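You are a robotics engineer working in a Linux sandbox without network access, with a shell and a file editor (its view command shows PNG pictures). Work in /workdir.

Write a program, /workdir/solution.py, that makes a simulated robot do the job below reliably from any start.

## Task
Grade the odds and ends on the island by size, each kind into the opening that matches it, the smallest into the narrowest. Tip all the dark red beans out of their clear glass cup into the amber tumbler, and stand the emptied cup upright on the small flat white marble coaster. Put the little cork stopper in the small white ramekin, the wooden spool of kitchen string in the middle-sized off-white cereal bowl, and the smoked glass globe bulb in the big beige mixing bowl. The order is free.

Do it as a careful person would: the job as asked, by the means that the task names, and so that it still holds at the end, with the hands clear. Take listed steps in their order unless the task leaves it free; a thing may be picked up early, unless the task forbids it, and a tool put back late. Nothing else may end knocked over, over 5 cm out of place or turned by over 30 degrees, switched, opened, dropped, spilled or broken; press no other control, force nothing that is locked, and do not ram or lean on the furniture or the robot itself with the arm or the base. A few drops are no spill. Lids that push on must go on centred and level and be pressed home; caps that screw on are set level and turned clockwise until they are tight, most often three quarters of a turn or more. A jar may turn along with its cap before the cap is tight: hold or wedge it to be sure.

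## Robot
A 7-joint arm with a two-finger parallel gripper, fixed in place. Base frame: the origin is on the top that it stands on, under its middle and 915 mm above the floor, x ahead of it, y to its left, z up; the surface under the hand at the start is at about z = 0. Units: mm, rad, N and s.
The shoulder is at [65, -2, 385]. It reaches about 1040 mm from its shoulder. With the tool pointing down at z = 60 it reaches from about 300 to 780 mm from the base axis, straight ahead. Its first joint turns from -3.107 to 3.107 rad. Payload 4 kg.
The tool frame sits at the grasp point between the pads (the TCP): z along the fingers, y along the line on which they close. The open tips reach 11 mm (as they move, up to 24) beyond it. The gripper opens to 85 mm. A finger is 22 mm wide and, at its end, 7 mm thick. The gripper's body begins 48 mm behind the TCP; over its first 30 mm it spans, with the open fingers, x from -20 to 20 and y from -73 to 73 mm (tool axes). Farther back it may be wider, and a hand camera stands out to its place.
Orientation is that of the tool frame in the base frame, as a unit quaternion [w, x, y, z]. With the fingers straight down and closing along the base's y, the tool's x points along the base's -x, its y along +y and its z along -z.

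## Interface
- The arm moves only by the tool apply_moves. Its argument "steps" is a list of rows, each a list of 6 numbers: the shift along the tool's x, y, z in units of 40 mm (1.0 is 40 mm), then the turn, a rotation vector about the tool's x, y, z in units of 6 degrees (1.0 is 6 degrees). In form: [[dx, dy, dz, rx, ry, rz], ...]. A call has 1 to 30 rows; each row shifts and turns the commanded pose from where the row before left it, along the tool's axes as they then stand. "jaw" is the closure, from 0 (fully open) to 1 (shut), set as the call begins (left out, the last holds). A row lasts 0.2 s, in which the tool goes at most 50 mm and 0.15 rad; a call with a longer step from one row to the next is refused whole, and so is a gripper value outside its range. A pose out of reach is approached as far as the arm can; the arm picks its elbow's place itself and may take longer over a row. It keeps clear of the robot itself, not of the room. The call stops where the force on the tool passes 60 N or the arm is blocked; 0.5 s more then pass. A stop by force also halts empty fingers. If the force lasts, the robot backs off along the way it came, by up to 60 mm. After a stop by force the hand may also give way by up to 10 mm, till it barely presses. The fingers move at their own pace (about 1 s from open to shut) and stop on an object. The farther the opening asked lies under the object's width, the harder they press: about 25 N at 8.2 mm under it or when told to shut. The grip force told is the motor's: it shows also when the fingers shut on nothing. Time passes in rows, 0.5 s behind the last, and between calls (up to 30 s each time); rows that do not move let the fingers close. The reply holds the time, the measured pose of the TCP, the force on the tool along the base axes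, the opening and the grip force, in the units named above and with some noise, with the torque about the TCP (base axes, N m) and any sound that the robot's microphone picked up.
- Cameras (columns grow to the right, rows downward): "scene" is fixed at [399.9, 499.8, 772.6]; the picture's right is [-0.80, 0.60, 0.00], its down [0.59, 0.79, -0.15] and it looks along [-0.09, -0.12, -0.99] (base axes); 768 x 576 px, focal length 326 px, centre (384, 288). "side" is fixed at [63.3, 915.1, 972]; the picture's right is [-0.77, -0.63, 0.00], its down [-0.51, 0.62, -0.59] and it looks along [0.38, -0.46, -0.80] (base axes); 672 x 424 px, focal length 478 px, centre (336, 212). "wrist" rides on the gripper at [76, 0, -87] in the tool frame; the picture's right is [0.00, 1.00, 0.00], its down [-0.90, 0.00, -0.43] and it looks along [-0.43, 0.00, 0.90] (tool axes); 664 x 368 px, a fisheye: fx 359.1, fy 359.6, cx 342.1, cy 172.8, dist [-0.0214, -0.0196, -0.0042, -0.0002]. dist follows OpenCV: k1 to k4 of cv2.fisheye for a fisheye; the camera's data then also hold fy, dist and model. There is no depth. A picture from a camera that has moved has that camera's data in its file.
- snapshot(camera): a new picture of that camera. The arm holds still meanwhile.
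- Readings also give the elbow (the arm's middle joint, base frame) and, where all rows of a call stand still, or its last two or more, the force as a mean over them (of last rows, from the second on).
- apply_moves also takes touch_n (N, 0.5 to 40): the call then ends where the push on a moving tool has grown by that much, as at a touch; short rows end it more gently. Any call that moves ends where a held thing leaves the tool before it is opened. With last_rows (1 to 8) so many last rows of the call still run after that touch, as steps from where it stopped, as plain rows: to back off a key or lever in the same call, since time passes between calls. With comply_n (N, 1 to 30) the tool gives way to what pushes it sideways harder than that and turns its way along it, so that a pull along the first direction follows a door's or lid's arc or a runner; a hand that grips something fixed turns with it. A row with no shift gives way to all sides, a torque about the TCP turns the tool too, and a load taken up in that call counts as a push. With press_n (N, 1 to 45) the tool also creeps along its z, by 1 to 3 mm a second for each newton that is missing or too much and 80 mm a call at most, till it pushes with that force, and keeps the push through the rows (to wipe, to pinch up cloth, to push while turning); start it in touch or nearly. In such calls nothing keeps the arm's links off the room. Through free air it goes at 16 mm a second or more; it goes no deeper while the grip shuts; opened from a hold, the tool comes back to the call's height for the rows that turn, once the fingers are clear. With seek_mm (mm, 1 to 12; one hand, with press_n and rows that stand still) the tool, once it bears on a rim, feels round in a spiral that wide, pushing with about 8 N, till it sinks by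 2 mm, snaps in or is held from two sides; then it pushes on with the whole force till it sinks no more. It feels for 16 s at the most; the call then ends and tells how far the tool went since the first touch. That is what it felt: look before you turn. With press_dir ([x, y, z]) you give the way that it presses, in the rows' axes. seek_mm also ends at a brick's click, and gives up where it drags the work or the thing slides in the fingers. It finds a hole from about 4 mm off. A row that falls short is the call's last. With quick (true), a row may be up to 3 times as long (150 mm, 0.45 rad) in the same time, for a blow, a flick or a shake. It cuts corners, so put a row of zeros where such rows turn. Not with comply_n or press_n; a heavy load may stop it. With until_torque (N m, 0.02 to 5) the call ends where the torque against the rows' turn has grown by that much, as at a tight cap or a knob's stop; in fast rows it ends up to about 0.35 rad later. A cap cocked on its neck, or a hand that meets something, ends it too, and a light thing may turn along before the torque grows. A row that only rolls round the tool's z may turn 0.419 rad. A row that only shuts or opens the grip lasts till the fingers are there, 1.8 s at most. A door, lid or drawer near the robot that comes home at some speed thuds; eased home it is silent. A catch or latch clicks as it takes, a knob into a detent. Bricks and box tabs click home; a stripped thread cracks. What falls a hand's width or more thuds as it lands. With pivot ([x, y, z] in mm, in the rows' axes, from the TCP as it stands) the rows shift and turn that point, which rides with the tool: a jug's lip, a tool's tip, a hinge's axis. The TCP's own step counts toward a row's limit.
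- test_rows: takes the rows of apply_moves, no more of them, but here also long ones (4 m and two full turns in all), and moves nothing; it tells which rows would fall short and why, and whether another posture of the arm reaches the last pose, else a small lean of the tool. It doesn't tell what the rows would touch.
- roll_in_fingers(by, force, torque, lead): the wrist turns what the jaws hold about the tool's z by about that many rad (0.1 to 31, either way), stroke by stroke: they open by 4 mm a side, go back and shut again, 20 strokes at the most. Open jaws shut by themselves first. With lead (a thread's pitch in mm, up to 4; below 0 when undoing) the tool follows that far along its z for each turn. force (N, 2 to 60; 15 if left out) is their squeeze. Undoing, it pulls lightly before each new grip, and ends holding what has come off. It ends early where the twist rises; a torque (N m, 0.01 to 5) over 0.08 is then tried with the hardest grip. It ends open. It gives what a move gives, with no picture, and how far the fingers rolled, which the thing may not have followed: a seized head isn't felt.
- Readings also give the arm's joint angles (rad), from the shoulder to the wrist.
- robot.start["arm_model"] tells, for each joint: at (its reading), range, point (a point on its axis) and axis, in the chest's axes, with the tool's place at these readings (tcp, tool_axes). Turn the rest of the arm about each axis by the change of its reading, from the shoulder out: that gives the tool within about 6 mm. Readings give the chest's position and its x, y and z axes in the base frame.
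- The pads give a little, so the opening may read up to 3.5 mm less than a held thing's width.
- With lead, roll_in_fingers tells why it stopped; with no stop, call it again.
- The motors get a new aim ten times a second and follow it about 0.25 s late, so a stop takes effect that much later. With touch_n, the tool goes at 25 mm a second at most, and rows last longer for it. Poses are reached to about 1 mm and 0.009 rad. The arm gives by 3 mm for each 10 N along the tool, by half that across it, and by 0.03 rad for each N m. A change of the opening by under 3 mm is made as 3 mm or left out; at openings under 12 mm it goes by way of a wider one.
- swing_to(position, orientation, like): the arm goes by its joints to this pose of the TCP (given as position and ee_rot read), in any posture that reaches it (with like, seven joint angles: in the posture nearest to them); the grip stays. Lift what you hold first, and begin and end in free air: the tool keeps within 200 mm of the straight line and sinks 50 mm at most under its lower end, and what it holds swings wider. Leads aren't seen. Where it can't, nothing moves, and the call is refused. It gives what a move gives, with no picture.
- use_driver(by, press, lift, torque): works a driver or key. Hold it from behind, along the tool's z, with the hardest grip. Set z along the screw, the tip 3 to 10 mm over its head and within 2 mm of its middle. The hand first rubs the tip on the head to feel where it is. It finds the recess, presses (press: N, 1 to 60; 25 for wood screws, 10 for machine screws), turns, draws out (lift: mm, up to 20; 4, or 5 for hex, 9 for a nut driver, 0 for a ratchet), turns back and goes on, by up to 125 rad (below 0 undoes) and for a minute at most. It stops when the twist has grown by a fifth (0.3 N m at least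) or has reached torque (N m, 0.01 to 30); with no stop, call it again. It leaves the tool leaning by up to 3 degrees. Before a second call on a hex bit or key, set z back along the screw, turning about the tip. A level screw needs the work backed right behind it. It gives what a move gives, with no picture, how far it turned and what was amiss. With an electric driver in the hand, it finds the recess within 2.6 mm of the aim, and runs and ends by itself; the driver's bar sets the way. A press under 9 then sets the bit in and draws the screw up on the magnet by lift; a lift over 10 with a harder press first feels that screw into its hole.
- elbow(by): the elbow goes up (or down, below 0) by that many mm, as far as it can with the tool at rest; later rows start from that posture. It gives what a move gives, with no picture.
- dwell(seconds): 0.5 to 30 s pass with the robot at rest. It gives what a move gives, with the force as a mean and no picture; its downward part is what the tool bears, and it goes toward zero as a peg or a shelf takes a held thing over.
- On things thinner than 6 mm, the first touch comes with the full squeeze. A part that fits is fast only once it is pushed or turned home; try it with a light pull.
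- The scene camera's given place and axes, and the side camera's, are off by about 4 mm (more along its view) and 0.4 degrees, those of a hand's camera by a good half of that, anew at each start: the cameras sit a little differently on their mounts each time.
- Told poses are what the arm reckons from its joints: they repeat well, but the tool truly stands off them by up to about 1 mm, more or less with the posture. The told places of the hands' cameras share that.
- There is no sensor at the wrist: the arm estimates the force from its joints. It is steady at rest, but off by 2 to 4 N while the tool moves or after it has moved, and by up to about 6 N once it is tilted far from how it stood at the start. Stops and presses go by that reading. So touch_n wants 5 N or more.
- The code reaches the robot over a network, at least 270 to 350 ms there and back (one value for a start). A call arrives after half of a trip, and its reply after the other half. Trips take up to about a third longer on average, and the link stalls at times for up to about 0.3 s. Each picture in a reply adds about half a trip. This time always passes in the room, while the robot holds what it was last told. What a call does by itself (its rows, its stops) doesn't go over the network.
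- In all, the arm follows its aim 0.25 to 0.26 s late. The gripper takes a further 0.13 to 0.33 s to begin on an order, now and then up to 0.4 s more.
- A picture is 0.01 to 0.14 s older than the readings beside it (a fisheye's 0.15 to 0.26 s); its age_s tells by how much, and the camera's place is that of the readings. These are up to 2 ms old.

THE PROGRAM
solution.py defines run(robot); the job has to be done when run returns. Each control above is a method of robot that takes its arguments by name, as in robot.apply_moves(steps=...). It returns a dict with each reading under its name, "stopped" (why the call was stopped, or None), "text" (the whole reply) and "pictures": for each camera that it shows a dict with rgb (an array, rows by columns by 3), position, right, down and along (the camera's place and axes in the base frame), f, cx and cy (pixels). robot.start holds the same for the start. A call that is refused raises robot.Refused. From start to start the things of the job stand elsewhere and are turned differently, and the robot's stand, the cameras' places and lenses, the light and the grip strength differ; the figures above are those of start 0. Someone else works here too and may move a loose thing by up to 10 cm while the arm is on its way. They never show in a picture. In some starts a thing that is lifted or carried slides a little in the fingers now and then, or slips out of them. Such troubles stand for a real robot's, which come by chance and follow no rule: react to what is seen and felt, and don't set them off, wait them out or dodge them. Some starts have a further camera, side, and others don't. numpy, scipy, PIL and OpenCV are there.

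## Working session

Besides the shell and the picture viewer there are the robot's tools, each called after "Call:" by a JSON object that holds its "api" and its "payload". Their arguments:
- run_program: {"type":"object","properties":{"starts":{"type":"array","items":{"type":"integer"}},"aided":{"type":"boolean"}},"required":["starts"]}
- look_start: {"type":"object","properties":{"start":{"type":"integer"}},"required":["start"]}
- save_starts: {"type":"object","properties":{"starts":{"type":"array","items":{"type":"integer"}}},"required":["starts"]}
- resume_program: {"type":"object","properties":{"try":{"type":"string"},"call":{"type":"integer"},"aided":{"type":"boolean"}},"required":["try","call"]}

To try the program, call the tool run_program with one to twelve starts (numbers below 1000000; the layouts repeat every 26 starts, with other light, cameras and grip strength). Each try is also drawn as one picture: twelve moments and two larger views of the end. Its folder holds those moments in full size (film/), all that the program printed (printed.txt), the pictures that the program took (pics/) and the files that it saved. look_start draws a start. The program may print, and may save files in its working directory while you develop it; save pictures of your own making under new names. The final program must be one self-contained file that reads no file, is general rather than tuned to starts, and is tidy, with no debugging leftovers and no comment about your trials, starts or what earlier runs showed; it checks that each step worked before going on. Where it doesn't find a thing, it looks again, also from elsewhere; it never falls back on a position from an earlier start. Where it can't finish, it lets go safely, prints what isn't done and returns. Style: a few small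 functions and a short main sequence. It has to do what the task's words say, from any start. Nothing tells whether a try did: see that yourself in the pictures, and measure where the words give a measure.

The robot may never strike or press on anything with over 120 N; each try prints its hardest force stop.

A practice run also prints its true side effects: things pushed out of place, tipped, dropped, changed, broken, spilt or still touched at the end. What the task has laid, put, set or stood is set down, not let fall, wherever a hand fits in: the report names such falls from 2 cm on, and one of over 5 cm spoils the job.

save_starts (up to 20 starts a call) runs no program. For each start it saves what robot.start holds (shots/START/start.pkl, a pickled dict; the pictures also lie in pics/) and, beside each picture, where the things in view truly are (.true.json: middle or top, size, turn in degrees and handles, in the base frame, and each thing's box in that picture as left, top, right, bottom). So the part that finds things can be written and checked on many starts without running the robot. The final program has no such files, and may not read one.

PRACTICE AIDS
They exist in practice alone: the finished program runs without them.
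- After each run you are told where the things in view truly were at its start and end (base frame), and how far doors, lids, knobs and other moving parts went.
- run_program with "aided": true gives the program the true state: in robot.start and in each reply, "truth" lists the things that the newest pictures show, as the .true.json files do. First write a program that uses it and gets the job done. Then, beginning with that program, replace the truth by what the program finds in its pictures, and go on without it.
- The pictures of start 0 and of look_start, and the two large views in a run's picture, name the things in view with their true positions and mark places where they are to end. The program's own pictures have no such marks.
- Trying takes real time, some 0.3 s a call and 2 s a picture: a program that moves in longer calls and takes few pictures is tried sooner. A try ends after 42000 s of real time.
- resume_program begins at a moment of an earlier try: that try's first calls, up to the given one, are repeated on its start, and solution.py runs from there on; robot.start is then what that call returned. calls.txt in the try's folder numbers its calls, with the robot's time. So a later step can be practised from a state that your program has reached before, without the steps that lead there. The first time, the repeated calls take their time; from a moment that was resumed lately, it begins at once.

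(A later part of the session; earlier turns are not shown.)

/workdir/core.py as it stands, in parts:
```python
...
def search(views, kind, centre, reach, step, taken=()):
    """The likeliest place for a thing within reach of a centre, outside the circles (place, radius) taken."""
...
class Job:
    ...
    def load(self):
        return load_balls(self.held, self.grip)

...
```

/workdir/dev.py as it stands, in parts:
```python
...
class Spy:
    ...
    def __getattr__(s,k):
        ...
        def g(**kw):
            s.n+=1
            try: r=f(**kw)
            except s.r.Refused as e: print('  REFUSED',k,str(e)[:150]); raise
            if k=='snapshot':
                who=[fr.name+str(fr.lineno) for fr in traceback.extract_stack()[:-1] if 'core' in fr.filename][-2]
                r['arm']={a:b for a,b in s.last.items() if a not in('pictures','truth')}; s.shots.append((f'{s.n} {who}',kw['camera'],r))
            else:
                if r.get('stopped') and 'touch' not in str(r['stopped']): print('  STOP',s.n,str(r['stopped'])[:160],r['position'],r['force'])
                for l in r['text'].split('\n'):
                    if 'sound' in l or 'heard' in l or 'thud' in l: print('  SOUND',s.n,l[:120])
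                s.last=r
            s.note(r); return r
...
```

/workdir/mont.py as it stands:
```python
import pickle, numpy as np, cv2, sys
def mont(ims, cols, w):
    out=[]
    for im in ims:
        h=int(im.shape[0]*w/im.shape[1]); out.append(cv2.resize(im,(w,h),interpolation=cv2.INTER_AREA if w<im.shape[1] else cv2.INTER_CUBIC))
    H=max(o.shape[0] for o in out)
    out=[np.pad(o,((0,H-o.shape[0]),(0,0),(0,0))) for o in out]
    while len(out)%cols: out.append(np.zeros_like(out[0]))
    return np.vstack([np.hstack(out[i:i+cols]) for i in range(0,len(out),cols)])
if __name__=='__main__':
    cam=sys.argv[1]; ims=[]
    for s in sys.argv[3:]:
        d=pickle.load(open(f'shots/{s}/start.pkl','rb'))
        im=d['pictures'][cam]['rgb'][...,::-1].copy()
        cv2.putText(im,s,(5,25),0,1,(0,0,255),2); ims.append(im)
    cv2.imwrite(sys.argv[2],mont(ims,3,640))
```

View /workdir/runs/013_start5/film.png

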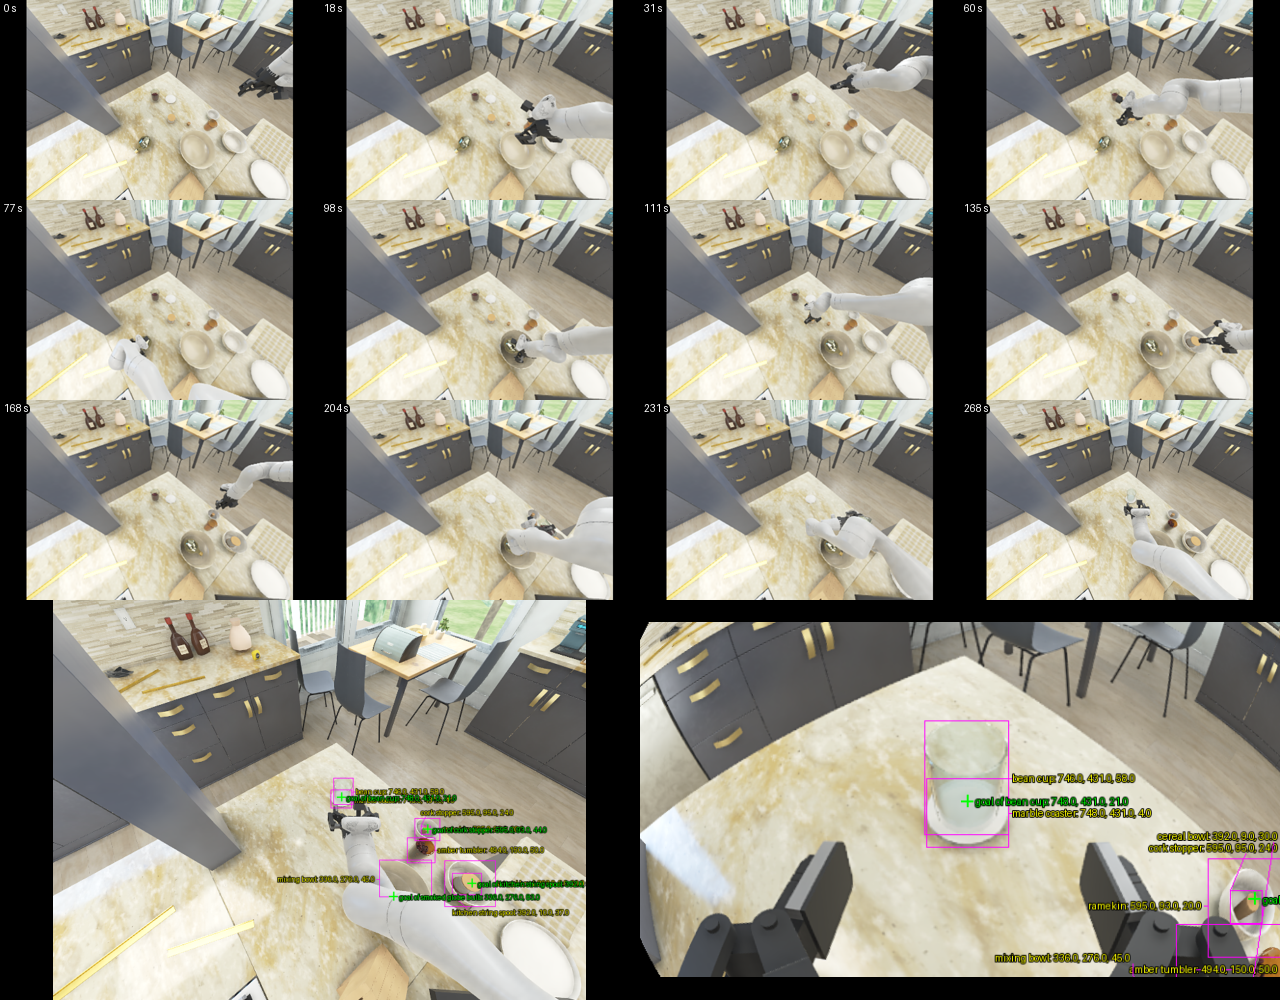

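```bash
cd /workdir; sed -i "s/'touch' not in str(r\['stopped'\])/'as much as was asked' not in str(r['stopped'])/" dev.py
cat > lg.py <<'EOF'
import sys,glob,re
for d in sorted(glob.glob(f'runs/{sys.argv[1]}_*'),key=lambda s:int(s.split('start')[1])):
    L=open(d+'/log.txt').read().split('\n'); out=[]
    for l in L:
        w=l.split()
        if not w: continue
        if w[0]=='survey':
            e=[int(x) for x in re.findall(r"': (\d+)",l)]; out.append(f'S{len(e)}:{max(e,default=-1)}')
        elif w[0] in('ok','round'):
            if w[-1].isdigit() and int(w[-1])>4: out.append(l.strip())
        elif w[0]=='jaws':
            if w[2]=='0': out.append(w[3])
        elif w[0]=='picked': out[-1]+='>'+re.search(r' ([\d.]+) pitch (\d+)',l).expand(r'\1@\2')
        elif w[0]=='touch':
            z=float(l.split(']')[0].split()[-1]); out.append(f't{z:.0f}/{w[-1]}')
        elif w[0]=='rim':
            v=[float(x) for x in l.split('[')[1].strip(']').split()]
            if max(map(abs,v))>4 or not any(v): out.append('rim'+str(v))
        elif w[0]=='area':
            if 0<int(w[2])<300: out.append('area'+w[2])
        elif w[0]=='placed': out.append(f'{w[2]}✓'+(w[-1] if w[-1].isdigit() else ''))
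        elif w[0]=='poured': out.append('P')
        else: out.append('«'+l.strip()[:170]+'»')
    print(d.split('start')[1],' '.join(out))
EOF
python lg.py 013
```

```text
5 S9:2 63.9>58.0@78 «STOP 45 stopped in row 16: the force on the tool changed by as much as was asked; the commanded pose now lies on the row's line, as far along as the tool got [323.6, 258.» t4/55.2 bulb✓29 60.1>60.1@80 «STOP 61 stopped in row 16: the force on the tool changed by as much as was asked; the commanded pose now lies on the row's line, as far along as the tool got [390.3, 10.2» t0/60.1 spool✓1 23.9>23.9@90 «STOP 77 stopped in row 19: the force on the tool changed by as much as was asked; the commanded pose now lies on the row's line, as far along as the tool got [594.0, 93.7» t-2/23.9 cork✓2 75.3>74.7@25 P «STOP 108 stopped in row 18: the force on the tool changed by as much as was asked; the commanded pose now lies on the row's line, as far along as the tool got [743.4, 429» t1/74.4 bean✓2 «end 267.9 898»
21 S9:3 65.5>65.5@78 «STOP 45 stopped in row 17: the force on the tool changed by as much as was asked; the commanded pose now lies on the row's line, as far along as the tool got [295.4, 297.» t0/64.9 bulb✓25 60.1>60.1@80 «STOP 61 stopped in row 17: the force on the tool changed by as much as was asked; the commanded pose now lies on the row's line, as far along as the tool got [436.6, 124.» t1/60.1 spool✓1 23.9>23.9@80 «STOP 77 stopped in row 18: the force on the tool changed by as much as was asked; the commanded pose now lies on the row's line, as far along as the tool got [556.8, 238.» t-1/23.9 cork✓1 73.9>73.9@25 P «STOP 108 stopped in row 18: the force on the tool changed by as much as was asked; the commanded pose now lies on the row's line, as far along as the tool got [566.3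, 659» t2/73.9 bean✓2 «end 261.4 924»
```

Call:
{"api": "run_program", "payload": {"starts": [78,79,80,81,82,84,85,86,87,88,89,90], "aided": true}}

```text
start 78: the program ran to its end; ended at 346 s after 144 calls; force stops 0; side effects: none; picture: runs/014_start78/film.png
truly, at the start (base frame, mm): bean cup middle [564.0, 460.0, 50.0], turned 105.0 degrees; amber tumbler middle [653.0, 524.0, 50.0], turned 32.0 degrees; marble coaster middle [736.0, 665.0, 4.0], turned 172.0 degrees; cork stopper middle [692.0, 386.0, 17.0], turned 163.0 degrees; ramekin middle [642.0, 240.0, 20.0], turned -39.0 degrees; kitchen string spool middle [521.0, 313.0, 30.0], turned 18.0 degrees; cereal bowl middle [483.0, 61.0, 30.0], turned 140.0 degrees; smoked globe bulb middle [261.0, 648.0, 44.0], turned -32.0 degrees; mixing bowl middle [326.0, 230.0, 45.0], turned -117.0 degrees; slotted wooden block middle [70.0, 352.0, 85.0], turned -42.0 degrees
truly, at the end (base frame, mm): bean cup middle [734.0, 667.0, 58.0], turned 125.0 degrees; amber tumbler middle [653.0, 524.0, 50.0], turned 32.0 degrees; marble coaster middle [736.0, 665.0, 4.0], turned 172.0 degrees; cork stopper middle [642.0, 240.0, 24.0], turned 162.0 degrees; ramekin middle [642.0, 240.0, 20.0], turned -39.0 degrees; kitchen string spool middle [481.0, 61.0, 37.0], turned -16.0 degrees; cereal bowl middle [483.0, 61.0, 30.0], turned 140.0 degrees; smoked globe bulb middle [336.0, 232.0, 51.0], turned 46.0 degrees; mixing bowl middle [326.0, 230.0, 45.0], turned -117.0 degrees
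truly, parts that move: baking cabinet right drawer slides from 0 (shut) to 460 (open) mm: 0 at the start, 0 to 0 on the way, 0 at the end

start 79: the program ran to its end; ended at 1505 s after 709 calls; force stops 0; side effects: none; picture: runs/014_start79/film.png
truly, at the start (base frame, mm): bean cup middle [769.0, 582.0, 50.0], turned 96.0 degrees; amber tumbler middle [770.0, 396.0, 50.0], turned 23.0 degrees; marble coaster middle [592.0, 457.0, 4.0], turned 174.0 degrees; cork stopper middle [704.0, 182.0, 17.0], turned -29.0 degrees; ramekin middle [641.0, 83.0, 20.0], turned -154.0 degrees; kitchen string spool middle [542.0, 652.0, 30.0], turned -137.0 degrees; cereal bowl middle [492.0, -52.0, 30.0], turned 160.0 degrees; smoked globe bulb middle [396.0, 580.0, 44.0], turned -41.0 degrees; mixing bowl middle [385.0, 233.0, 45.0], turned -51.0 degrees
truly, at the end (base frame, mm): bean cup middle [591.0, 464.0, 58.0], turned 153.0 degrees; amber tumbler middle [770.0, 396.0, 50.0], turned 23.0 degrees; marble coaster middle [592.0, 457.0, 4.0], turned 174.0 degrees; cork stopper middle [642.0, 82.0, 24.0], turned -56.0 degrees; ramekin middle [641.0, 83.0, 20.0], turned -154.0 degrees; kitchen string spool middle [626.0, 612.0, 28.0], turned -74.0 degrees; cereal bowl middle [492.0, -52.0, 30.0], turned 160.0 degrees; smoked globe bulb middle [396.0, 232.0, 51.0], turned 37.0 degrees; mixing bowl middle [385.0, 233.0, 45.0], turned -51.0 degrees; tea towel middle [421.0, -333.0, 3.0], its own corners [[435.0, -500.0, 1.0], [440.0, -497.0, 3.0], [434.0, -490.0, 4.0], [431.0, -490.0, 5.0]], 27% lying open

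start 80: the program ran to its end; ended at 269 s after 115 calls; force stops 0; side effects: none; picture: runs/014_start80/film.png
truly, at the start (base frame, mm): bean cup middle [648.0, 478.0, 50.0], turned -51.0 degrees; amber tumbler middle [823.0, 192.0, 50.0], turned 96.0 degrees; marble coaster middle [724.0, 102.0, 4.0], turned -47.0 degrees; cork stopper middle [399.0, 378.0, 17.0], turned 10.0 degrees; ramekin middle [589.0, 199.0, 20.0], turned -74.0 degrees; kitchen string spool middle [508.0, 294.0, 30.0], turned -103.0 degrees; cereal bowl middle [501.0, 27.0, 30.0], turned 13.0 degrees; smoked globe bulb middle [360.0, 567.0, 44.0], turned -42.0 degrees; mixing bowl middle [343.0, 220.0, 45.0], turned -52.0 degrees
truly, at the end (base frame, mm): bean cup middle [725.0, 103.0, 58.0], turned -31.0 degrees; amber tumbler middle [823.0, 192.0, 50.0], turned 96.0 degrees; marble coaster middle [724.0, 102.0, 4.0], turned -47.0 degrees; cork stopper middle [589.0, 197.0, 24.0], turned -28.0 degrees; ramekin middle [589.0, 199.0, 20.0], turned -74.0 degrees; kitchen string spool middle [502.0, 25.0, 37.0], turned -111.0 degrees; cereal bowl middle [501.0, 27.0, 30.0], turned 13.0 degrees; smoked globe bulb middle [354.0, 220.0, 51.0], turned 39.0 degrees; mixing bowl middle [343.0, 220.0, 45.0], turned -52.0 degrees

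start 81: the program ran to its end; ended at 408 s after 176 calls; force stops 0; side effects: none; picture: runs/014_start81/film.png
truly, at the start (base frame, mm): bean cup middle [604.0, 269.0, 50.0], turned -120.0 degrees; amber tumbler middle [672.0, 173.0, 50.0], turned 11.0 degrees; marble coaster middle [627.0, 553.0, 4.0], turned -14.0 degrees; cork stopper middle [438.0, 566.0, 17.0], turned 156.0 degrees; ramekin middle [585.0, 101.0, 20.0], turned 145.0 degrees; kitchen string spool middle [502.0, 622.0, 30.0], turned -24.0 degrees; cereal bowl middle [416.0, -40.0, 30.0], turned -70.0 degrees; smoked globe bulb middle [276.0, 604.0, 44.0], turned -36.0 degrees; mixing bowl middle [294.0, 257.0, 45.0], turned -46.0 degrees
truly, at the end (base frame, mm): bean cup middle [628.0, 555.0, 58.0], turned -45.0 degrees; amber tumbler middle [672.0, 173.0, 50.0], turned 11.0 degrees; marble coaster middle [627.0, 553.0, 4.0], turned -14.0 degrees; ramekin middle [585.0, 101.0, 20.0], turned 145.0 degrees; kitchen string spool middle [413.0, -41.0, 37.0], turned -129.0 degrees; cereal bowl middle [416.0, -40.0, 30.0], turned -70.0 degrees; smoked globe bulb middle [306.0, 265.0, 51.0], turned 53.0 degrees; mixing bowl middle [294.0, 257.0, 45.0], turned -46.0 degrees
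truly, parts that move: baking cabinet right drawer slides from 0 (shut) to 460 (open) mm: 0 at the start, 0 to 0 on the way, 0 at the end

start 82: the program ran to its end; ended at 258 s after 115 calls; force stops 0; side effects: none; picture: runs/014_start82/film.png
truly, at the start (base frame, mm): bean cup middle [631.0, 656.0, 50.0], turned 72.0 degrees; amber tumbler middle [555.0, 390.0, 50.0], turned 144.0 degrees; marble coaster middle [821.0, 391.0, 4.0], turned 17.0 degrees; cork stopper middle [584.0, 321.0, 17.0], turned -177.0 degrees; ramekin middle [768.0, 210.0, 20.0], turned 82.0 degrees; kitchen string spool middle [532.0, 482.0, 30.0], turned -133.0 degrees; cereal bowl middle [505.0, -4.0, 30.0], turned 16.0 degrees; smoked globe bulb middle [366.0, 632.0, 44.0], turned -38.0 degrees; mixing bowl middle [321.0, 216.0, 45.0], turned -137.0 degrees; slotted wooden block middle [146.0, 356.0, 85.0], turned -48.0 degrees
truly, at the end (base frame, mm): bean cup middle [823.0, 393.0, 58.0], turned 51.0 degrees; amber tumbler middle [555.0, 390.0, 50.0], turned 144.0 degrees; marble coaster middle [821.0, 391.0, 4.0], turned 17.0 degrees; cork stopper middle [768.0, 209.0, 24.0], turned 118.0 degrees; ramekin middle [768.0, 210.0, 20.0], turned 82.0 degrees; kitchen string spool middle [507.0, -3.0, 37.0], turned 160.0 degrees; cereal bowl middle [505.0, -4.0, 30.0], turned 16.0 degrees; smoked globe bulb middle [329.0, 217.0, 51.0], turned 59.0 degrees; mixing bowl middle [321.0, 216.0, 45.0], turned -137.0 degrees
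truly, parts that move: baking cabinet right drawer slides from 0 (shut) to 460 (open) mm: 0 at the start, 0 to 0 on the way, 0 at the end

start 84: the program ran to its end; ended at 502 s after 223 calls; force stops 0; side effects: none; picture: runs/014_start84/film.png
truly, at the start (base frame, mm): bean cup middle [928.0, -113.0, 50.0], turned -176.0 degrees; amber tumbler middle [459.0, -487.0, 50.0], turned 73.0 degrees; marble coaster middle [717.0, -423.0, 4.0], turned -159.0 degrees; cork stopper middle [654.0, -287.0, 17.0], turned -103.0 degrees; ramekin middle [534.0, -362.0, 20.0], turned -160.0 degrees; kitchen string spool middle [759.0, 29.0, 30.0], turned -113.0 degrees; cereal bowl middle [284.0, -470.0, 30.0], turned 119.0 degrees; smoked globe bulb middle [589.0, 121.0, 44.0], turned -77.0 degrees; mixing bowl middle [288.0, -185.0, 45.0], turned 178.0 degrees
truly, at the end (base frame, mm): bean cup middle [719.0, -425.0, 58.0], turned 140.0 degrees; amber tumbler middle [459.0, -487.0, 50.0], turned 73.0 degrees; marble coaster middle [717.0, -423.0, 4.0], turned -159.0 degrees; cork stopper middle [534.0, -362.0, 24.0], turned -116.0 degrees; ramekin middle [534.0, -362.0, 20.0], turned -160.0 degrees; kitchen string spool middle [282.0, -473.0, 37.0], turned -132.0 degrees; cereal bowl middle [284.0, -470.0, 30.0], turned 119.0 degrees; smoked globe bulb middle [297.0, -196.0, 53.0], turned -32.0 degrees; mixing bowl middle [288.0, -185.0, 45.0], turned 178.0 degrees
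truly, parts that move: baking cabinet right drawer slides from 0 (shut) to 460 (open) mm: 0 at the start, 0 to 0 on the way, 0 at the end

start 85: the program ran to its end; ended at 475 s after 182 calls; force stops 0; side effects: none; picture: runs/014_start85/film.png
truly, at the start (base frame, mm): bean cup middle [885.0, -100.0, 50.0], turned -180.0 degrees; amber tumbler middle [582.0, -336.0, 50.0], turned 84.0 degrees; marble coaster middle [793.0, -265.0, 4.0], turned 106.0 degrees; cork stopper middle [653.0, -209.0, 17.0], turned -79.0 degrees; ramekin middle [556.0, -465.0, 20.0], turned 140.0 degrees; kitchen string spool middle [820.0, 59.0, 30.0], turned 5.0 degrees; cereal bowl middle [381.0, -427.0, 30.0], turned 161.0 degrees; smoked globe bulb middle [630.0, 133.0, 44.0], turned -76.0 degrees; mixing bowl middle [337.0, -190.0, 45.0], turned -92.0 degrees; slotted wooden block middle [287.0, 53.0, 85.0], turned -86.0 degrees
truly, at the end (base frame, mm): bean cup middle [792.0, -264.0, 58.0], turned 169.0 degrees; amber tumbler middle [582.0, -336.0, 50.0], turned 84.0 degrees; marble coaster middle [793.0, -265.0, 4.0], turned 106.0 degrees; cork stopper middle [555.0, -464.0, 24.0], turned -104.0 degrees; ramekin middle [556.0, -465.0, 20.0], turned 140.0 degrees; kitchen string spool middle [381.0, -428.0, 37.0], turned -52.0 degrees; cereal bowl middle [381.0, -427.0, 30.0], turned 161.0 degrees; smoked globe bulb middle [345.0, -196.0, 51.0], turned -1.0 degrees; mixing bowl middle [337.0, -190.0, 45.0], turned -92.0 degrees
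truly, parts that move: baking cabinet right drawer slides from 0 (shut) to 460 (open) mm: 0 at the start, 0 to 0 on the way, 0 at the end

start 86: the program ran to its end; ended at 250 s after 112 calls; force stops 0; side effects: none; picture: runs/014_start86/film.png
truly, at the start (base frame, mm): bean cup middle [831.0, 56.0, 50.0], turned -125.0 degrees; amber tumbler middle [534.0, -172.0, 50.0], turned 145.0 degrees; marble coaster middle [863.0, -296.0, 4.0], turned 111.0 degrees; cork stopper middle [740.0, -303.0, 17.0], turned 129.0 degrees; ramekin middle [607.0, -441.0, 20.0], turned 4.0 degrees; kitchen string spool middle [524.0, 7.0, 30.0], turned -85.0 degrees; cereal bowl middle [440.0, -414.0, 30.0], turned -60.0 degrees; smoked globe bulb middle [580.0, 152.0, 44.0], turned -79.0 degrees; mixing bowl middle [309.0, -181.0, 45.0], turned -169.0 degrees
truly, at the end (base frame, mm): bean cup middle [864.0, -297.0, 58.0], turned -150.0 degrees; amber tumbler middle [534.0, -172.0, 50.0], turned 145.0 degrees; marble coaster middle [863.0, -296.0, 4.0], turned 111.0 degrees; cork stopper middle [607.0, -439.0, 24.0], turned 114.0 degrees; ramekin middle [607.0, -441.0, 20.0], turned 4.0 degrees; kitchen string spool middle [440.0, -414.0, 37.0], turned -133.0 degrees; cereal bowl middle [440.0, -414.0, 30.0], turned -60.0 degrees; smoked globe bulb middle [318.0, -203.0, 53.0], turned -42.0 degrees; mixing bowl middle [309.0, -181.0, 45.0], turned -169.0 degrees

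start 87: the program ran to its end; ended at 350 s after 160 calls; force stops 0; side effects: none; picture: runs/014_start87/film.png
truly, at the start (base frame, mm): bean cup middle [424.0, 700.0, 50.0], turned 20.0 degrees; amber tumbler middle [727.0, 373.0, 50.0], turned -76.0 degrees; marble coaster middle [784.0, 622.0, 4.0], turned -141.0 degrees; cork stopper middle [526.0, 597.0, 17.0], turned 40.0 degrees; ramekin middle [566.0, 427.0, 20.0], turned 38.0 degrees; kitchen string spool middle [173.0, 482.0, 30.0], turned 180.0 degrees; cereal bowl middle [562.0, 190.0, 30.0], turned 44.0 degrees; smoked globe bulb middle [222.0, 689.0, 44.0], turned -30.0 degrees; mixing bowl middle [277.0, 346.0, 45.0], turned -40.0 degrees; slotted wooden block middle [43.0, 385.0, 85.0], turned -40.0 degrees
truly, at the end (base frame, mm): bean cup middle [786.0, 622.0, 58.0], turned -30.0 degrees; amber tumbler middle [727.0, 373.0, 50.0], turned -76.0 degrees; marble coaster middle [784.0, 622.0, 4.0], turned -141.0 degrees; cork stopper middle [566.0, 427.0, 24.0], turned 18.0 degrees; ramekin middle [566.0, 427.0, 20.0], turned 38.0 degrees; kitchen string spool middle [560.0, 189.0, 37.0], turned 134.0 degrees; cereal bowl middle [562.0, 190.0, 30.0], turned 44.0 degrees; smoked globe bulb middle [285.0, 351.0, 51.0], turned 60.0 degrees; mixing bowl middle [277.0, 346.0, 45.0], turned -40.0 degrees

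start 88: the program ran to its end; ended at 269 s after 125 calls; force stops 0; side effects: none; picture: runs/014_start88/film.png
truly, at the start (base frame, mm): bean cup middle [586.0, 463.0, 50.0], turned -7.0 degrees; amber tumbler middle [775.0, 96.0, 50.0], turned 109.0 degrees; marble coaster middle [799.0, 369.0, 4.0], turned 32.0 degrees; cork stopper middle [580.0, 162.0, 17.0], turned -135.0 degrees; ramekin middle [627.0, 31.0, 20.0], turned -22.0 degrees; kitchen string spool middle [611.0, 297.0, 30.0], turned 4.0 degrees; cereal bowl middle [533.0, -97.0, 30.0], turned -56.0 degrees; smoked globe bulb middle [393.0, 540.0, 44.0], turned -39.0 degrees; mixing bowl middle [396.0, 193.0, 45.0], turned -49.0 degrees; slotted wooden block middle [170.0, 267.0, 85.0], turned -49.0 degrees
truly, at the end (base frame, mm): bean cup middle [800.0, 371.0, 58.0], turned 19.0 degrees; amber tumbler middle [775.0, 96.0, 50.0], turned 109.0 degrees; marble coaster middle [799.0, 369.0, 4.0], turned 32.0 degrees; cork stopper middle [626.0, 31.0, 24.0], turned -159.0 degrees; ramekin middle [627.0, 31.0, 20.0], turned -22.0 degrees; kitchen string spool middle [535.0, -97.0, 37.0], turned -34.0 degrees; cereal bowl middle [533.0, -97.0, 30.0], turned -56.0 degrees; smoked globe bulb middle [412.0, 199.0, 53.0], turned 39.0 degrees; mixing bowl middle [396.0, 193.0, 45.0], turned -49.0 degrees
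truly, parts that move: baking cabinet right drawer slides from 0 (shut) to 460 (open) mm: 0 at the start, 0 to 0 on the way, 0 at the end

start 89: the program ran to its end; ended at 560 s after 269 calls; force stops 0; side effects: none; picture: runs/014_start89/film.png
truly, at the start (base frame, mm): bean cup middle [660.0, 111.0, 50.0], turned 95.0 degrees; amber tumbler middle [630.0, -168.0, 50.0], turned 79.0 degrees; marble coaster middle [863.0, -251.0, 4.0], turned -70.0 degrees; cork stopper middle [523.0, -101.0, 17.0], turned 8.0 degrees; ramekin middle [496.0, -326.0, 20.0], turned 50.0 degrees; kitchen string spool middle [686.0, -55.0, 30.0], turned -160.0 degrees; cereal bowl middle [317.0, -324.0, 30.0], turned -174.0 degrees; smoked globe bulb middle [585.0, 237.0, 44.0], turned -76.0 degrees; mixing bowl middle [377.0, -41.0, 45.0], turned -86.0 degrees
truly, at the end (base frame, mm): bean cup middle [865.0, -249.0, 58.0], turned 34.0 degrees; amber tumbler middle [630.0, -168.0, 50.0], turned 79.0 degrees; marble coaster middle [863.0, -251.0, 4.0], turned -70.0 degrees; cork stopper middle [495.0, -326.0, 24.0], turned -27.0 degrees; ramekin middle [496.0, -326.0, 20.0], turned 50.0 degrees; kitchen string spool middle [316.0, -323.0, 37.0], turned -146.0 degrees; cereal bowl middle [317.0, -324.0, 30.0], turned -174.0 degrees; smoked globe bulb middle [394.0, -48.0, 53.0], turned -2.0 degrees; mixing bowl middle [377.0, -41.0, 45.0], turned -86.0 degrees; slotted wooden block middle [242.0, 155.0, 85.0], turned -86.0 degrees
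truly, parts that move: baking cabinet right drawer slides from 0 (shut) to 460 (open) mm: 0 at the start, 0 to 0 on the way, 0 at the end

start 90: the program ran to its end; ended at 262 s after 114 calls; force stops 0; side effects: none; picture: runs/014_start90/film.png
truly, at the start (base frame, mm): bean cup middle [493.0, 457.0, 50.0], turned 4.0 degrees; amber tumbler middle [846.0, 512.0, 50.0], turned -20.0 degrees; marble coaster middle [709.0, 618.0, 4.0], turned -31.0 degrees; cork stopper middle [617.0, 438.0, 17.0], turned -44.0 degrees; ramekin middle [555.0, 294.0, 20.0], turned 50.0 degrees; kitchen string spool middle [355.0, 503.0, 30.0], turned -155.0 degrees; cereal bowl middle [426.0, 63.0, 30.0], turned 120.0 degrees; smoked globe bulb middle [273.0, 662.0, 44.0], turned -31.0 degrees; mixing bowl middle [319.0, 318.0, 45.0], turned -41.0 degrees
truly, at the end (base frame, mm): bean cup middle [709.0, 619.0, 58.0], turned 81.0 degrees; amber tumbler middle [846.0, 512.0, 50.0], turned -20.0 degrees; marble coaster middle [709.0, 618.0, 4.0], turned -31.0 degrees; cork stopper middle [555.0, 294.0, 24.0], turned -51.0 degrees; ramekin middle [555.0, 294.0, 20.0], turned 50.0 degrees; kitchen string spool middle [425.0, 64.0, 37.0], turned 166.0 degrees; cereal bowl middle [426.0, 63.0, 30.0], turned 120.0 degrees; smoked globe bulb middle [329.0, 322.0, 51.0], turned 51.0 degrees; mixing bowl middle [319.0, 318.0, 45.0], turned -41.0 degrees
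truly, parts that move: baking cabinet right drawer slides from 0 (shut) to 460 (open) mm: 0 at the start, 0 to 0 on the way, 0 at the end
```

```bash
cd /workdir; python lg.py 014 | cut -c1-1500
```

```text
78 S9:1 64.4>64.4@78 t0/62.0 bulb✓27 56.4>56.4@80 t-1/56.4 spool✓2 24.0>24.0@80 t1/24.0 cork✓0 74.4>74.4@35 P area56 «bean cup: there are still beans in the cup» P t1/74.4 bean✓3 «end 345.7 1085»
79 S9:6 round 32 bulb 5 63.2>63.2@78 t-0/63.2 bulb✓27 58.4>58.4@70 «STOP 56 stopped in row 4: the held thing left the tool; the commanded pose is now the measured one [581.9, 570.9, 169.5] [0.0, -1.5, 1.9]» «SOUND 56 heard: thud» «spool: a move was cut short (stopped in row 4: the held thing left the tool; the commanded pose is now the measured one)» S7:4 «spool: the spool is not to be seen» S7:4 «spool: the spool is not to be seen» S7:4 «spool: the spool is not to be seen» S7:5 «spool: the spool is not to be seen» S7:6 24.0>24.0@80 t2/24.0 cork✓1 ok 357 bean cup 5 ok 359 bean cup 6 74.9>75.5@30 rim[2.4, -0.6, -10.0] ok 367 amber tumbler 5 ok 369 amber tumbler 5 ok 371 amber tumbler 6 P t4/74.4 bean✓7 «low travel 418 2.0» «low travel 421 2.1» S6:5 «spool: the spool is not to be seen» S6:5 «spool: the spool is not to be seen» S6:5 «spool: the spool is not to be seen» S6:5 «spool: the spool is not to be seen» S6:5 «spool: the spool is not to be seen» «not done: the spool is not in its place (cereal bowl)» «end 1505.2 4823»
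80 S9:2 64.4>64.4@78 t-1/64.4 bulb✓27 56.4>56.4@90 t1/56.4 spool✓2 24.0>24.0@90 t0/24.0 cork✓2 74.0>74.0@30 P rim[0.4, -1.3, 6.0] t2/73.6 bean✓1 «end 268.6 885»
81 S9:3 64.5>61.9@78 t-1/59.6 bulb✓32 «MOVED spool [502.0, 622.0, 30.0] [552.0, 644.0, 30.0] 0 tcp [499.0, 611.6, 104.9]» «MOVED spool [552.0, 644.0, 30.0] [591.0, 662.0, 30.0] 0 tcp [499.0, 611.6, 104.9]» «spool: the spool is not where it was» S8:2 57.1>57.1@60 t1/57.1 spool✓3 23.9>23.5@80 t-2/23.5 cork✓1 74.3>74.3@30 ok 125 amber tumbler 5 ok 127 amber tumbler 5 ok 129 amber tumbler 5 P rim[7.0, 0.1, -8.0] area95 «bean cup: there are still beans in the cup» «low travel 143 -7.1» «low travel 144 4.5» «low best_from_here 149 1.7» ok 155 amber tumbler 5 ok 157 amber tumbler 6 P t1/74.8 bean✓2 «end 407.5 1281»
82 S9:3 65.5>65.5@78 t0/65.5 bulb✓24 56.4>56.4@80 t1/56.4 spool✓2 24.0>24.0@80 t1/24.0 cork✓1 75.1>75.1@30 P t3/75.1 bean✓3 «end 257.6 859»
84 S9:4 65.5>58.5@78 t0/58.1 bulb✓32 «MOVED spool [759.0, 29.0, 30.0] [724.0, 75.0, 30.0] 0 tcp [747.7, 28.6, 104.4]» «spool: the spool is not where it was» S8:4 58.5>58.5@80 «STOP 87 stopped in row 15: the held thing left the tool; the commanded pose is now the measured one [611.5, -243.0, 179.0] [-0.6, 0.6, -0.4]» «SOUND 87 heard: thud» «spool: a move was cut short (stopped in row 15: the held thing left the tool; the commanded pose is now the measured one)» S8:4 55.8>55.8@80 t-0/55.8 spool✓4 24.2>24.2@80 t1/24.2 cork✓0 74.1>74.1@30 «bean cup: a move was cut short (None)» «low travel 169 -8.7» «low travel 170 4.8» «bean cup: a move was cut short (None)» «low travel 192 -9.5» «low travel 193 -1.3» rim[5.3, -0.3, 6.0] P t3/73.3 bean✓3 «end 501.5 1608»
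85 S9:3 65.1>65.1@78 t0/63.2 bulb✓27 59.9>59.9@80 t-1/59.9 spool✓1 24.0>24.0@80 t1/24.0 cork✓1 74.8>74.8@30 «bean cup: a move was cut short (None)» «low travel 104 -13.5» «low travel 105 4.3» «bean cup: a move was cut short (None)» «low travel 127 -13.7» «bean cup: a move was cut short (None)» «low travel 150 -13.8» P t2/74.5 bean✓1 «end 474.8 1536»
86 S9:2 66.5>66.5@75 t1/66.0 bulb✓40 59.5>59.5@80 t0/59.5 spool✓0 24.0>24.0@80 t1/24.0 cork✓2 74.0>74.0@30 P t2/74.0 bean✓1 «end 250.1 852»
87 S9:2 65.2 «STOP 40 stopped in row 5: the held thing left the tool; the commanded pose is now the measured one [201.5, 708.5, 117.7] [0.0, 0.8, -1.0]» «bulb: a move was cut short (stopped in row 5: the held thing left the tool; the commanded pose is now the measured one)» S9:2 65.7>65.7@78 t-0/63.6 bulb✓27 58.4>58.4@90 t0/56.0 spool✓2 23.9>23.9@80 t1/23.9 cork✓0 75.2>75.2@30 P rim[9.7, -0.7, 4.0] t3/73.6 bean✓2 «end 349.5 1077»
88 S9:3 64.0>58.8@78 «bulb: the mixing bowl is not where it was» t9/58.0 bulb✓34 55.2>55.2@80 t-0/55.2 spool✓2 24.0>24.0@90 t1/24.0 cork✓1 74.0>74.0@30 P t0/74.0 bean✓2 «end 269.2 854»
89 S9:2 65.5>65.5@75 «bulb: the mixing bowl is not where it was» «bulb: the mixing bowl is not to be seen» «bulb: the mixing bowl is not to be seen» «bulb: the mixing bowl is not to be seen» «bulb: the mixing bowl is not to be seen» S9:2 59.5>59.5@80 t1/59.5 spool✓1 24.1>24.1@90 t1/24.1 cork✓1 74.9>74.5@30 rim[2.8, 1.2, -10.0] P area62 «bean cup: there are still beans in the cup» «low travel 162 -54.1» «low travel 162 -27.0» «low travel 162 -9.8» «low best_from_here 166 -0.6» P rim[1.6, 0.5, -6.0] t2/74.9 bean✓3 «low travel 193 -13.6» 66.5 «STOP 205 stopped in row 5: the held thing left the tool; the commanded pose is now the measured one [584.9, 260.1, 114.9] [-0.9, 1.3, -0.5]» «bulb: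 a move was cut short (stopped in row 5: the held thing left the tool; the commanded pose is now the measured one)» «low travel 212 -69.3» «low best_from_here 214 3.7» «low travel 214 3.7» «bulb: the bulb is not in the fingers» S7:3 64.0>64.0@78 t2/59.1 bulb✓36 «end 559.6 1764»
90 S9:3 64.4>64.4@78 t-0/64.0 bulb✓28 56.6>56.6@90 t1/56.2 spool✓1 24.2>24.2@90 t1/24.2 cork✓0 74.9>74.9@20 P t-0/74.9 bean✓1 «end 261.6 868»
```

```bash
cd /workdir; cat > sv.py <<'EOF'
# sv.py out-cols size run:regex[:cam] ...
import pickle,cv2,sys,numpy as np,re
from mont import mont
ims=[]
for a in sys.argv[3:]:
    run,rx,*cam=a.split(':'); b,s=run.split('_')
    for n,c,r in pickle.load(open(f'runs/{b}_start{s}/shots.pkl','rb')):
        if c==(cam or ['wrist'])[0] and re.search(rx,n):
            im=cv2.imdecode(r['pictures'][c]['rgb'],1); cv2.putText(im,f'{s} {n}',(5,25),0,.8,(0,0,255),2); ims.append(im)
cv2.imwrite('v/a.png',mont(ims,int(sys.argv[1]),int(sys.argv[2]))); print(len(ims))
EOF
grep -h -B1 "still beans" runs/014_*/log.txt; grep -B6 -A3 "(None)" runs/014_start85/log.txt | head -24; python - <<'EOF'
import re
for s in (78,81,89):
    print(s,re.findall(r'area (\d+) (\d+)\n',open(f'/workdir/runs/014_start{s}/log.txt').read()))
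EOF
sed -n 85,100p runs/014_start85/calls.txt | cut -c1-200
```

```text
 area 107 56
bean cup: there are still beans in the cup
--
 area 139 95
bean cup: there are still beans in the cup
--
 area 161 62
bean cup: there are still beans in the cup
 rim 91 [ 0.1 -0.   2. ]
 ok 91 amber tumbler 1
 rim 93 [-0.  -0.4  0. ]
 ok 93 amber tumbler 2
 rim 95 [-0.7  0.5  0. ]
 ok 95 amber tumbler 2
bean cup: a move was cut short (None)
  low travel 104 -13.5
  low travel 105 4.3
 round 110 amber tumbler 2
 rim 114 [0.1 0.  0. ]
 ok 114 amber tumbler 2
 rim 116 [ 1.3 -0.4  0. ]
 ok 116 amber tumbler 2
 rim 118 [-0.8 -0.2  0. ]
 ok 118 amber tumbler 3
bean cup: a move was cut short (None)
  low travel 127 -13.7
 round 133 amber tumbler 2
 rim 137 [-1.4  0.1  0. ]
 ok 137 amber tumbler 2
 rim 139 [0.6 0.3 0. ]
 ok 139 amber tumbler 3
 rim 141 [0.1 0.2 0. ]
78 [('49', '4063'), ('65', '2736'), ('81', '456'), ('107', '56'), ('136', '0')]
81 [('49', '3856'), ('97', '2669'), ('114', '440'), ('139', '95'), ('168', '0')]
89 [('120', '2735'), ('136', '467'), ('161', '62'), ('183', '0'), ('267', '3327')]
85 182.9 s apply_moves
86 185.0 s apply_moves
87 188.6 s apply_moves
88 191.9 s apply_moves
89 195.4 s elbow
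90 198.8 s apply_moves
91 199.2 s snapshot
92 202.9 s apply_moves
93 203.2 s snapshot
94 207.8 s apply_moves
95 208.2 s snapshot
96 215.9 s apply_moves
97 222.8 s apply_moves
98 229.8 s apply_moves
99 231.3 s apply_moves
100 235.8 s apply_moves
```

```bash
cd /workdir; python sv.py 3 600 '014_78:^(107|104|136) ' '014_81:^(139|168) ' '014_89:^(161|159|183) ' '014_78:^96 '; python - <<'EOF'
import pickle,numpy as np
for s,ks in ((85,(91,95)),(84,(156,160,162))):
  for n,c,r in pickle.load(open(f'/workdir/runs/014_start{s}/shots.pkl','rb')):
    if 'take_aim' in n: print(s,n,r['arm']['position'],r['arm']['joint angles'],r['arm']['force'])
EOF
grep -h poured runs/014_*/log.txt; python -c "
import pickle; d=pickle.load(open('/workdir/shots/0/start.pkl','rb')); print(d['arm_model']['range'])"
```

```text
7
85 91 take_aim872 [571.9, -267.0, 194.0] [-0.956, 0.862, -0.12, 1.662, 2.056, -0.843, -2.482] [1.2, 2.0, -5.8]
85 93 take_aim872 [570.9, -263.8, 143.8] [-0.965, 0.962, -0.138, 1.672, 1.988, -0.782, -2.354] [1.2, 2.9, -4.5]
85 95 take_aim872 [570.1, -271.2, 147.6] [-0.981, 1.066, -0.08, 1.471, 2.098, -1.068, -2.611] [2.4, 2.7, -5.7]
85 114 take_aim872 [570.7, -265.2, 193.7] [-0.867, 0.853, 0.021, 1.669, 1.972, -0.923, -2.443] [1.7, 2.8, -3.0]
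85 116 take_aim872 [571.2, -264.4, 142.9] [-0.88, 0.953, -0.002, 1.676, 1.895, -0.866, -2.309] [2.1, 3.0, -4.0]
85 118 take_aim872 [570.8, -271.7, 148.6] [-0.93, 1.063, 0.01, 1.475, 2.025, -1.122, -2.571] [1.2, 3.9, -3.4]
85 137 take_aim872 [511.9, -357.1, 193.3] [-0.141, 0.857, 0.211, 1.677, -2.119, -0.784, 2.522] [-1.9, 0.5, -4.3]
85 139 take_aim872 [510.9, -358.5, 141.8] [-0.119, 0.965, 0.251, 1.679, -2.079, -0.707, 2.414] [-0.9, 0.0, -1.5]
85 141 take_aim872 [516.4, -356.7, 146.2] [-0.112, 1.068, 0.192, 1.484, -2.171, -0.993, 2.655] [-1.6, 0.5, -3.9]
85 160 take_aim872 [519.1, -375.2, 192.8] [0.265, 1.072, 0.808, 1.911, -1.658, -0.319, 1.855] [-0.3, -0.9, -4.2]
85 162 take_aim872 [519.1, -375.3, 142.6] [0.271, 1.208, 0.81, 1.878, -1.599, -0.283, 1.682] [0.5, 0.3, -2.7]
85 164 take_aim872 [522.8, -371.6, 145.3] [0.234, 1.23, 0.661, 1.761, -1.874, -0.572, 2.126] [-2.2, 1.9, -4.8]
84 156 take_aim872 [386.1, -484.3, 193.5] [-0.538, 0.866, 0.082, 1.635, -2.053, -0.871, 2.499] [-0.5, 1.2, -4.6]
84 158 take_aim872 [385.3, -487.8, 143.7] [-0.517, 0.965, 0.124, 1.637, -2.004, -0.796, 2.402] [-1.1, 1.6, -4.7]
84 160 take_aim872 [392.5, -486.0, 146.4] [-0.489, 1.075, 0.087, 1.44, -2.103, -1.063, 2.635] [0.0, 0.4, -4.9]
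84 179 take_aim872 [469.6, -416.4, 195.7] [-1.251, 0.866, -0.105, 1.635, 2.068, -0.855, -2.506] [-1.4, 1.8, -3.2]
84 181 take_aim872 [472.7, -415.2, 142.9] [-1.274, 0.977, -0.145, 1.635, 2.007, -0.785, -2.391] [-0.7, 0.7, -1.6]
84 183 take_aim872 [470.2, -423.0, 146.2] [-1.297, 1.084, -0.105, 1.433, 2.117, -1.056, -2.644] [0.0, 0.7, -1.0]
84 201 take_aim872 [387.7, -502.0, 191.9] [-0.258, 0.96, 0.466, 1.876, -1.545, -0.604, 1.869] [0.2, 0.3, -3.5]
84 203 take_aim872 [383.4, -501.3, 142.9] [-0.264, 1.077, 0.457, 1.861, -1.475, -0.6, 1.717] [0.5, 0.7, -3.9]
84 205 take_aim872 [385.9, -503.0, 145.0] [-0.229, 1.162, 0.443, 1.747, -1.696, -0.752, 2.059] [-0.7, 0.3, -3.6]
poured 103 [ 0.6  1.  -0.2  1.4  1.1 -0.1 -1.8]
poured 131 [ 0.6  1.1  0.3  0.9  2.1 -0.8 -0.9]
poured 377 [ 0.5  1.  -0.1  1.4 -1.2 -0.4  2. ]
poured 102 [ 0.4  1.   0.2  1.5 -0.9 -0.2  1.4]
poured 135 [ 0.8  0.9  0.3  1.9  1.8  0.7 -2. ]
poured 163 [ 0.3  0.7 -0.2  1.9  1.7  0.7 -1.3]
poured 103 [ 0.   0.9 -0.7  1.9 -0.1 -0.   0. ]
poured 211 [-0.6  0.8  0.2  2.1 -0.8 -0.6  1.1]
poured 170 [-0.1  0.8  0.4  2.1 -0.7 -0.5  0.9]
poured 100 [-0.2  0.6  0.2  2.4 -0.1 -0.6  0.8]
poured 148 [ 0.7  0.9  0.2  1.6 -0.7 -0.3  1.2]
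poured 112 [ 0.6  0.9  0.4  1.7  1.5  0.4 -1.4]
poured 157 [-0.8  0.8 -0.3  2.1 -1.9  0.6  1.9]
poured 179 [-0.4  0.8  0.1  2.2 -2.2  0.8  1.9]
poured 101 [ 0.8  1.3  0.1  0.7  0.9  0.2 -2. ]
[[-3.05433, 3.05433], [-2.19911, 2.19911], [-3.05433, 3.05433], [0.03491, 2.53073], [-3.05433, 3.05433], [-2.04204, 2.04204], [-3.05433, 3.05433]]
```

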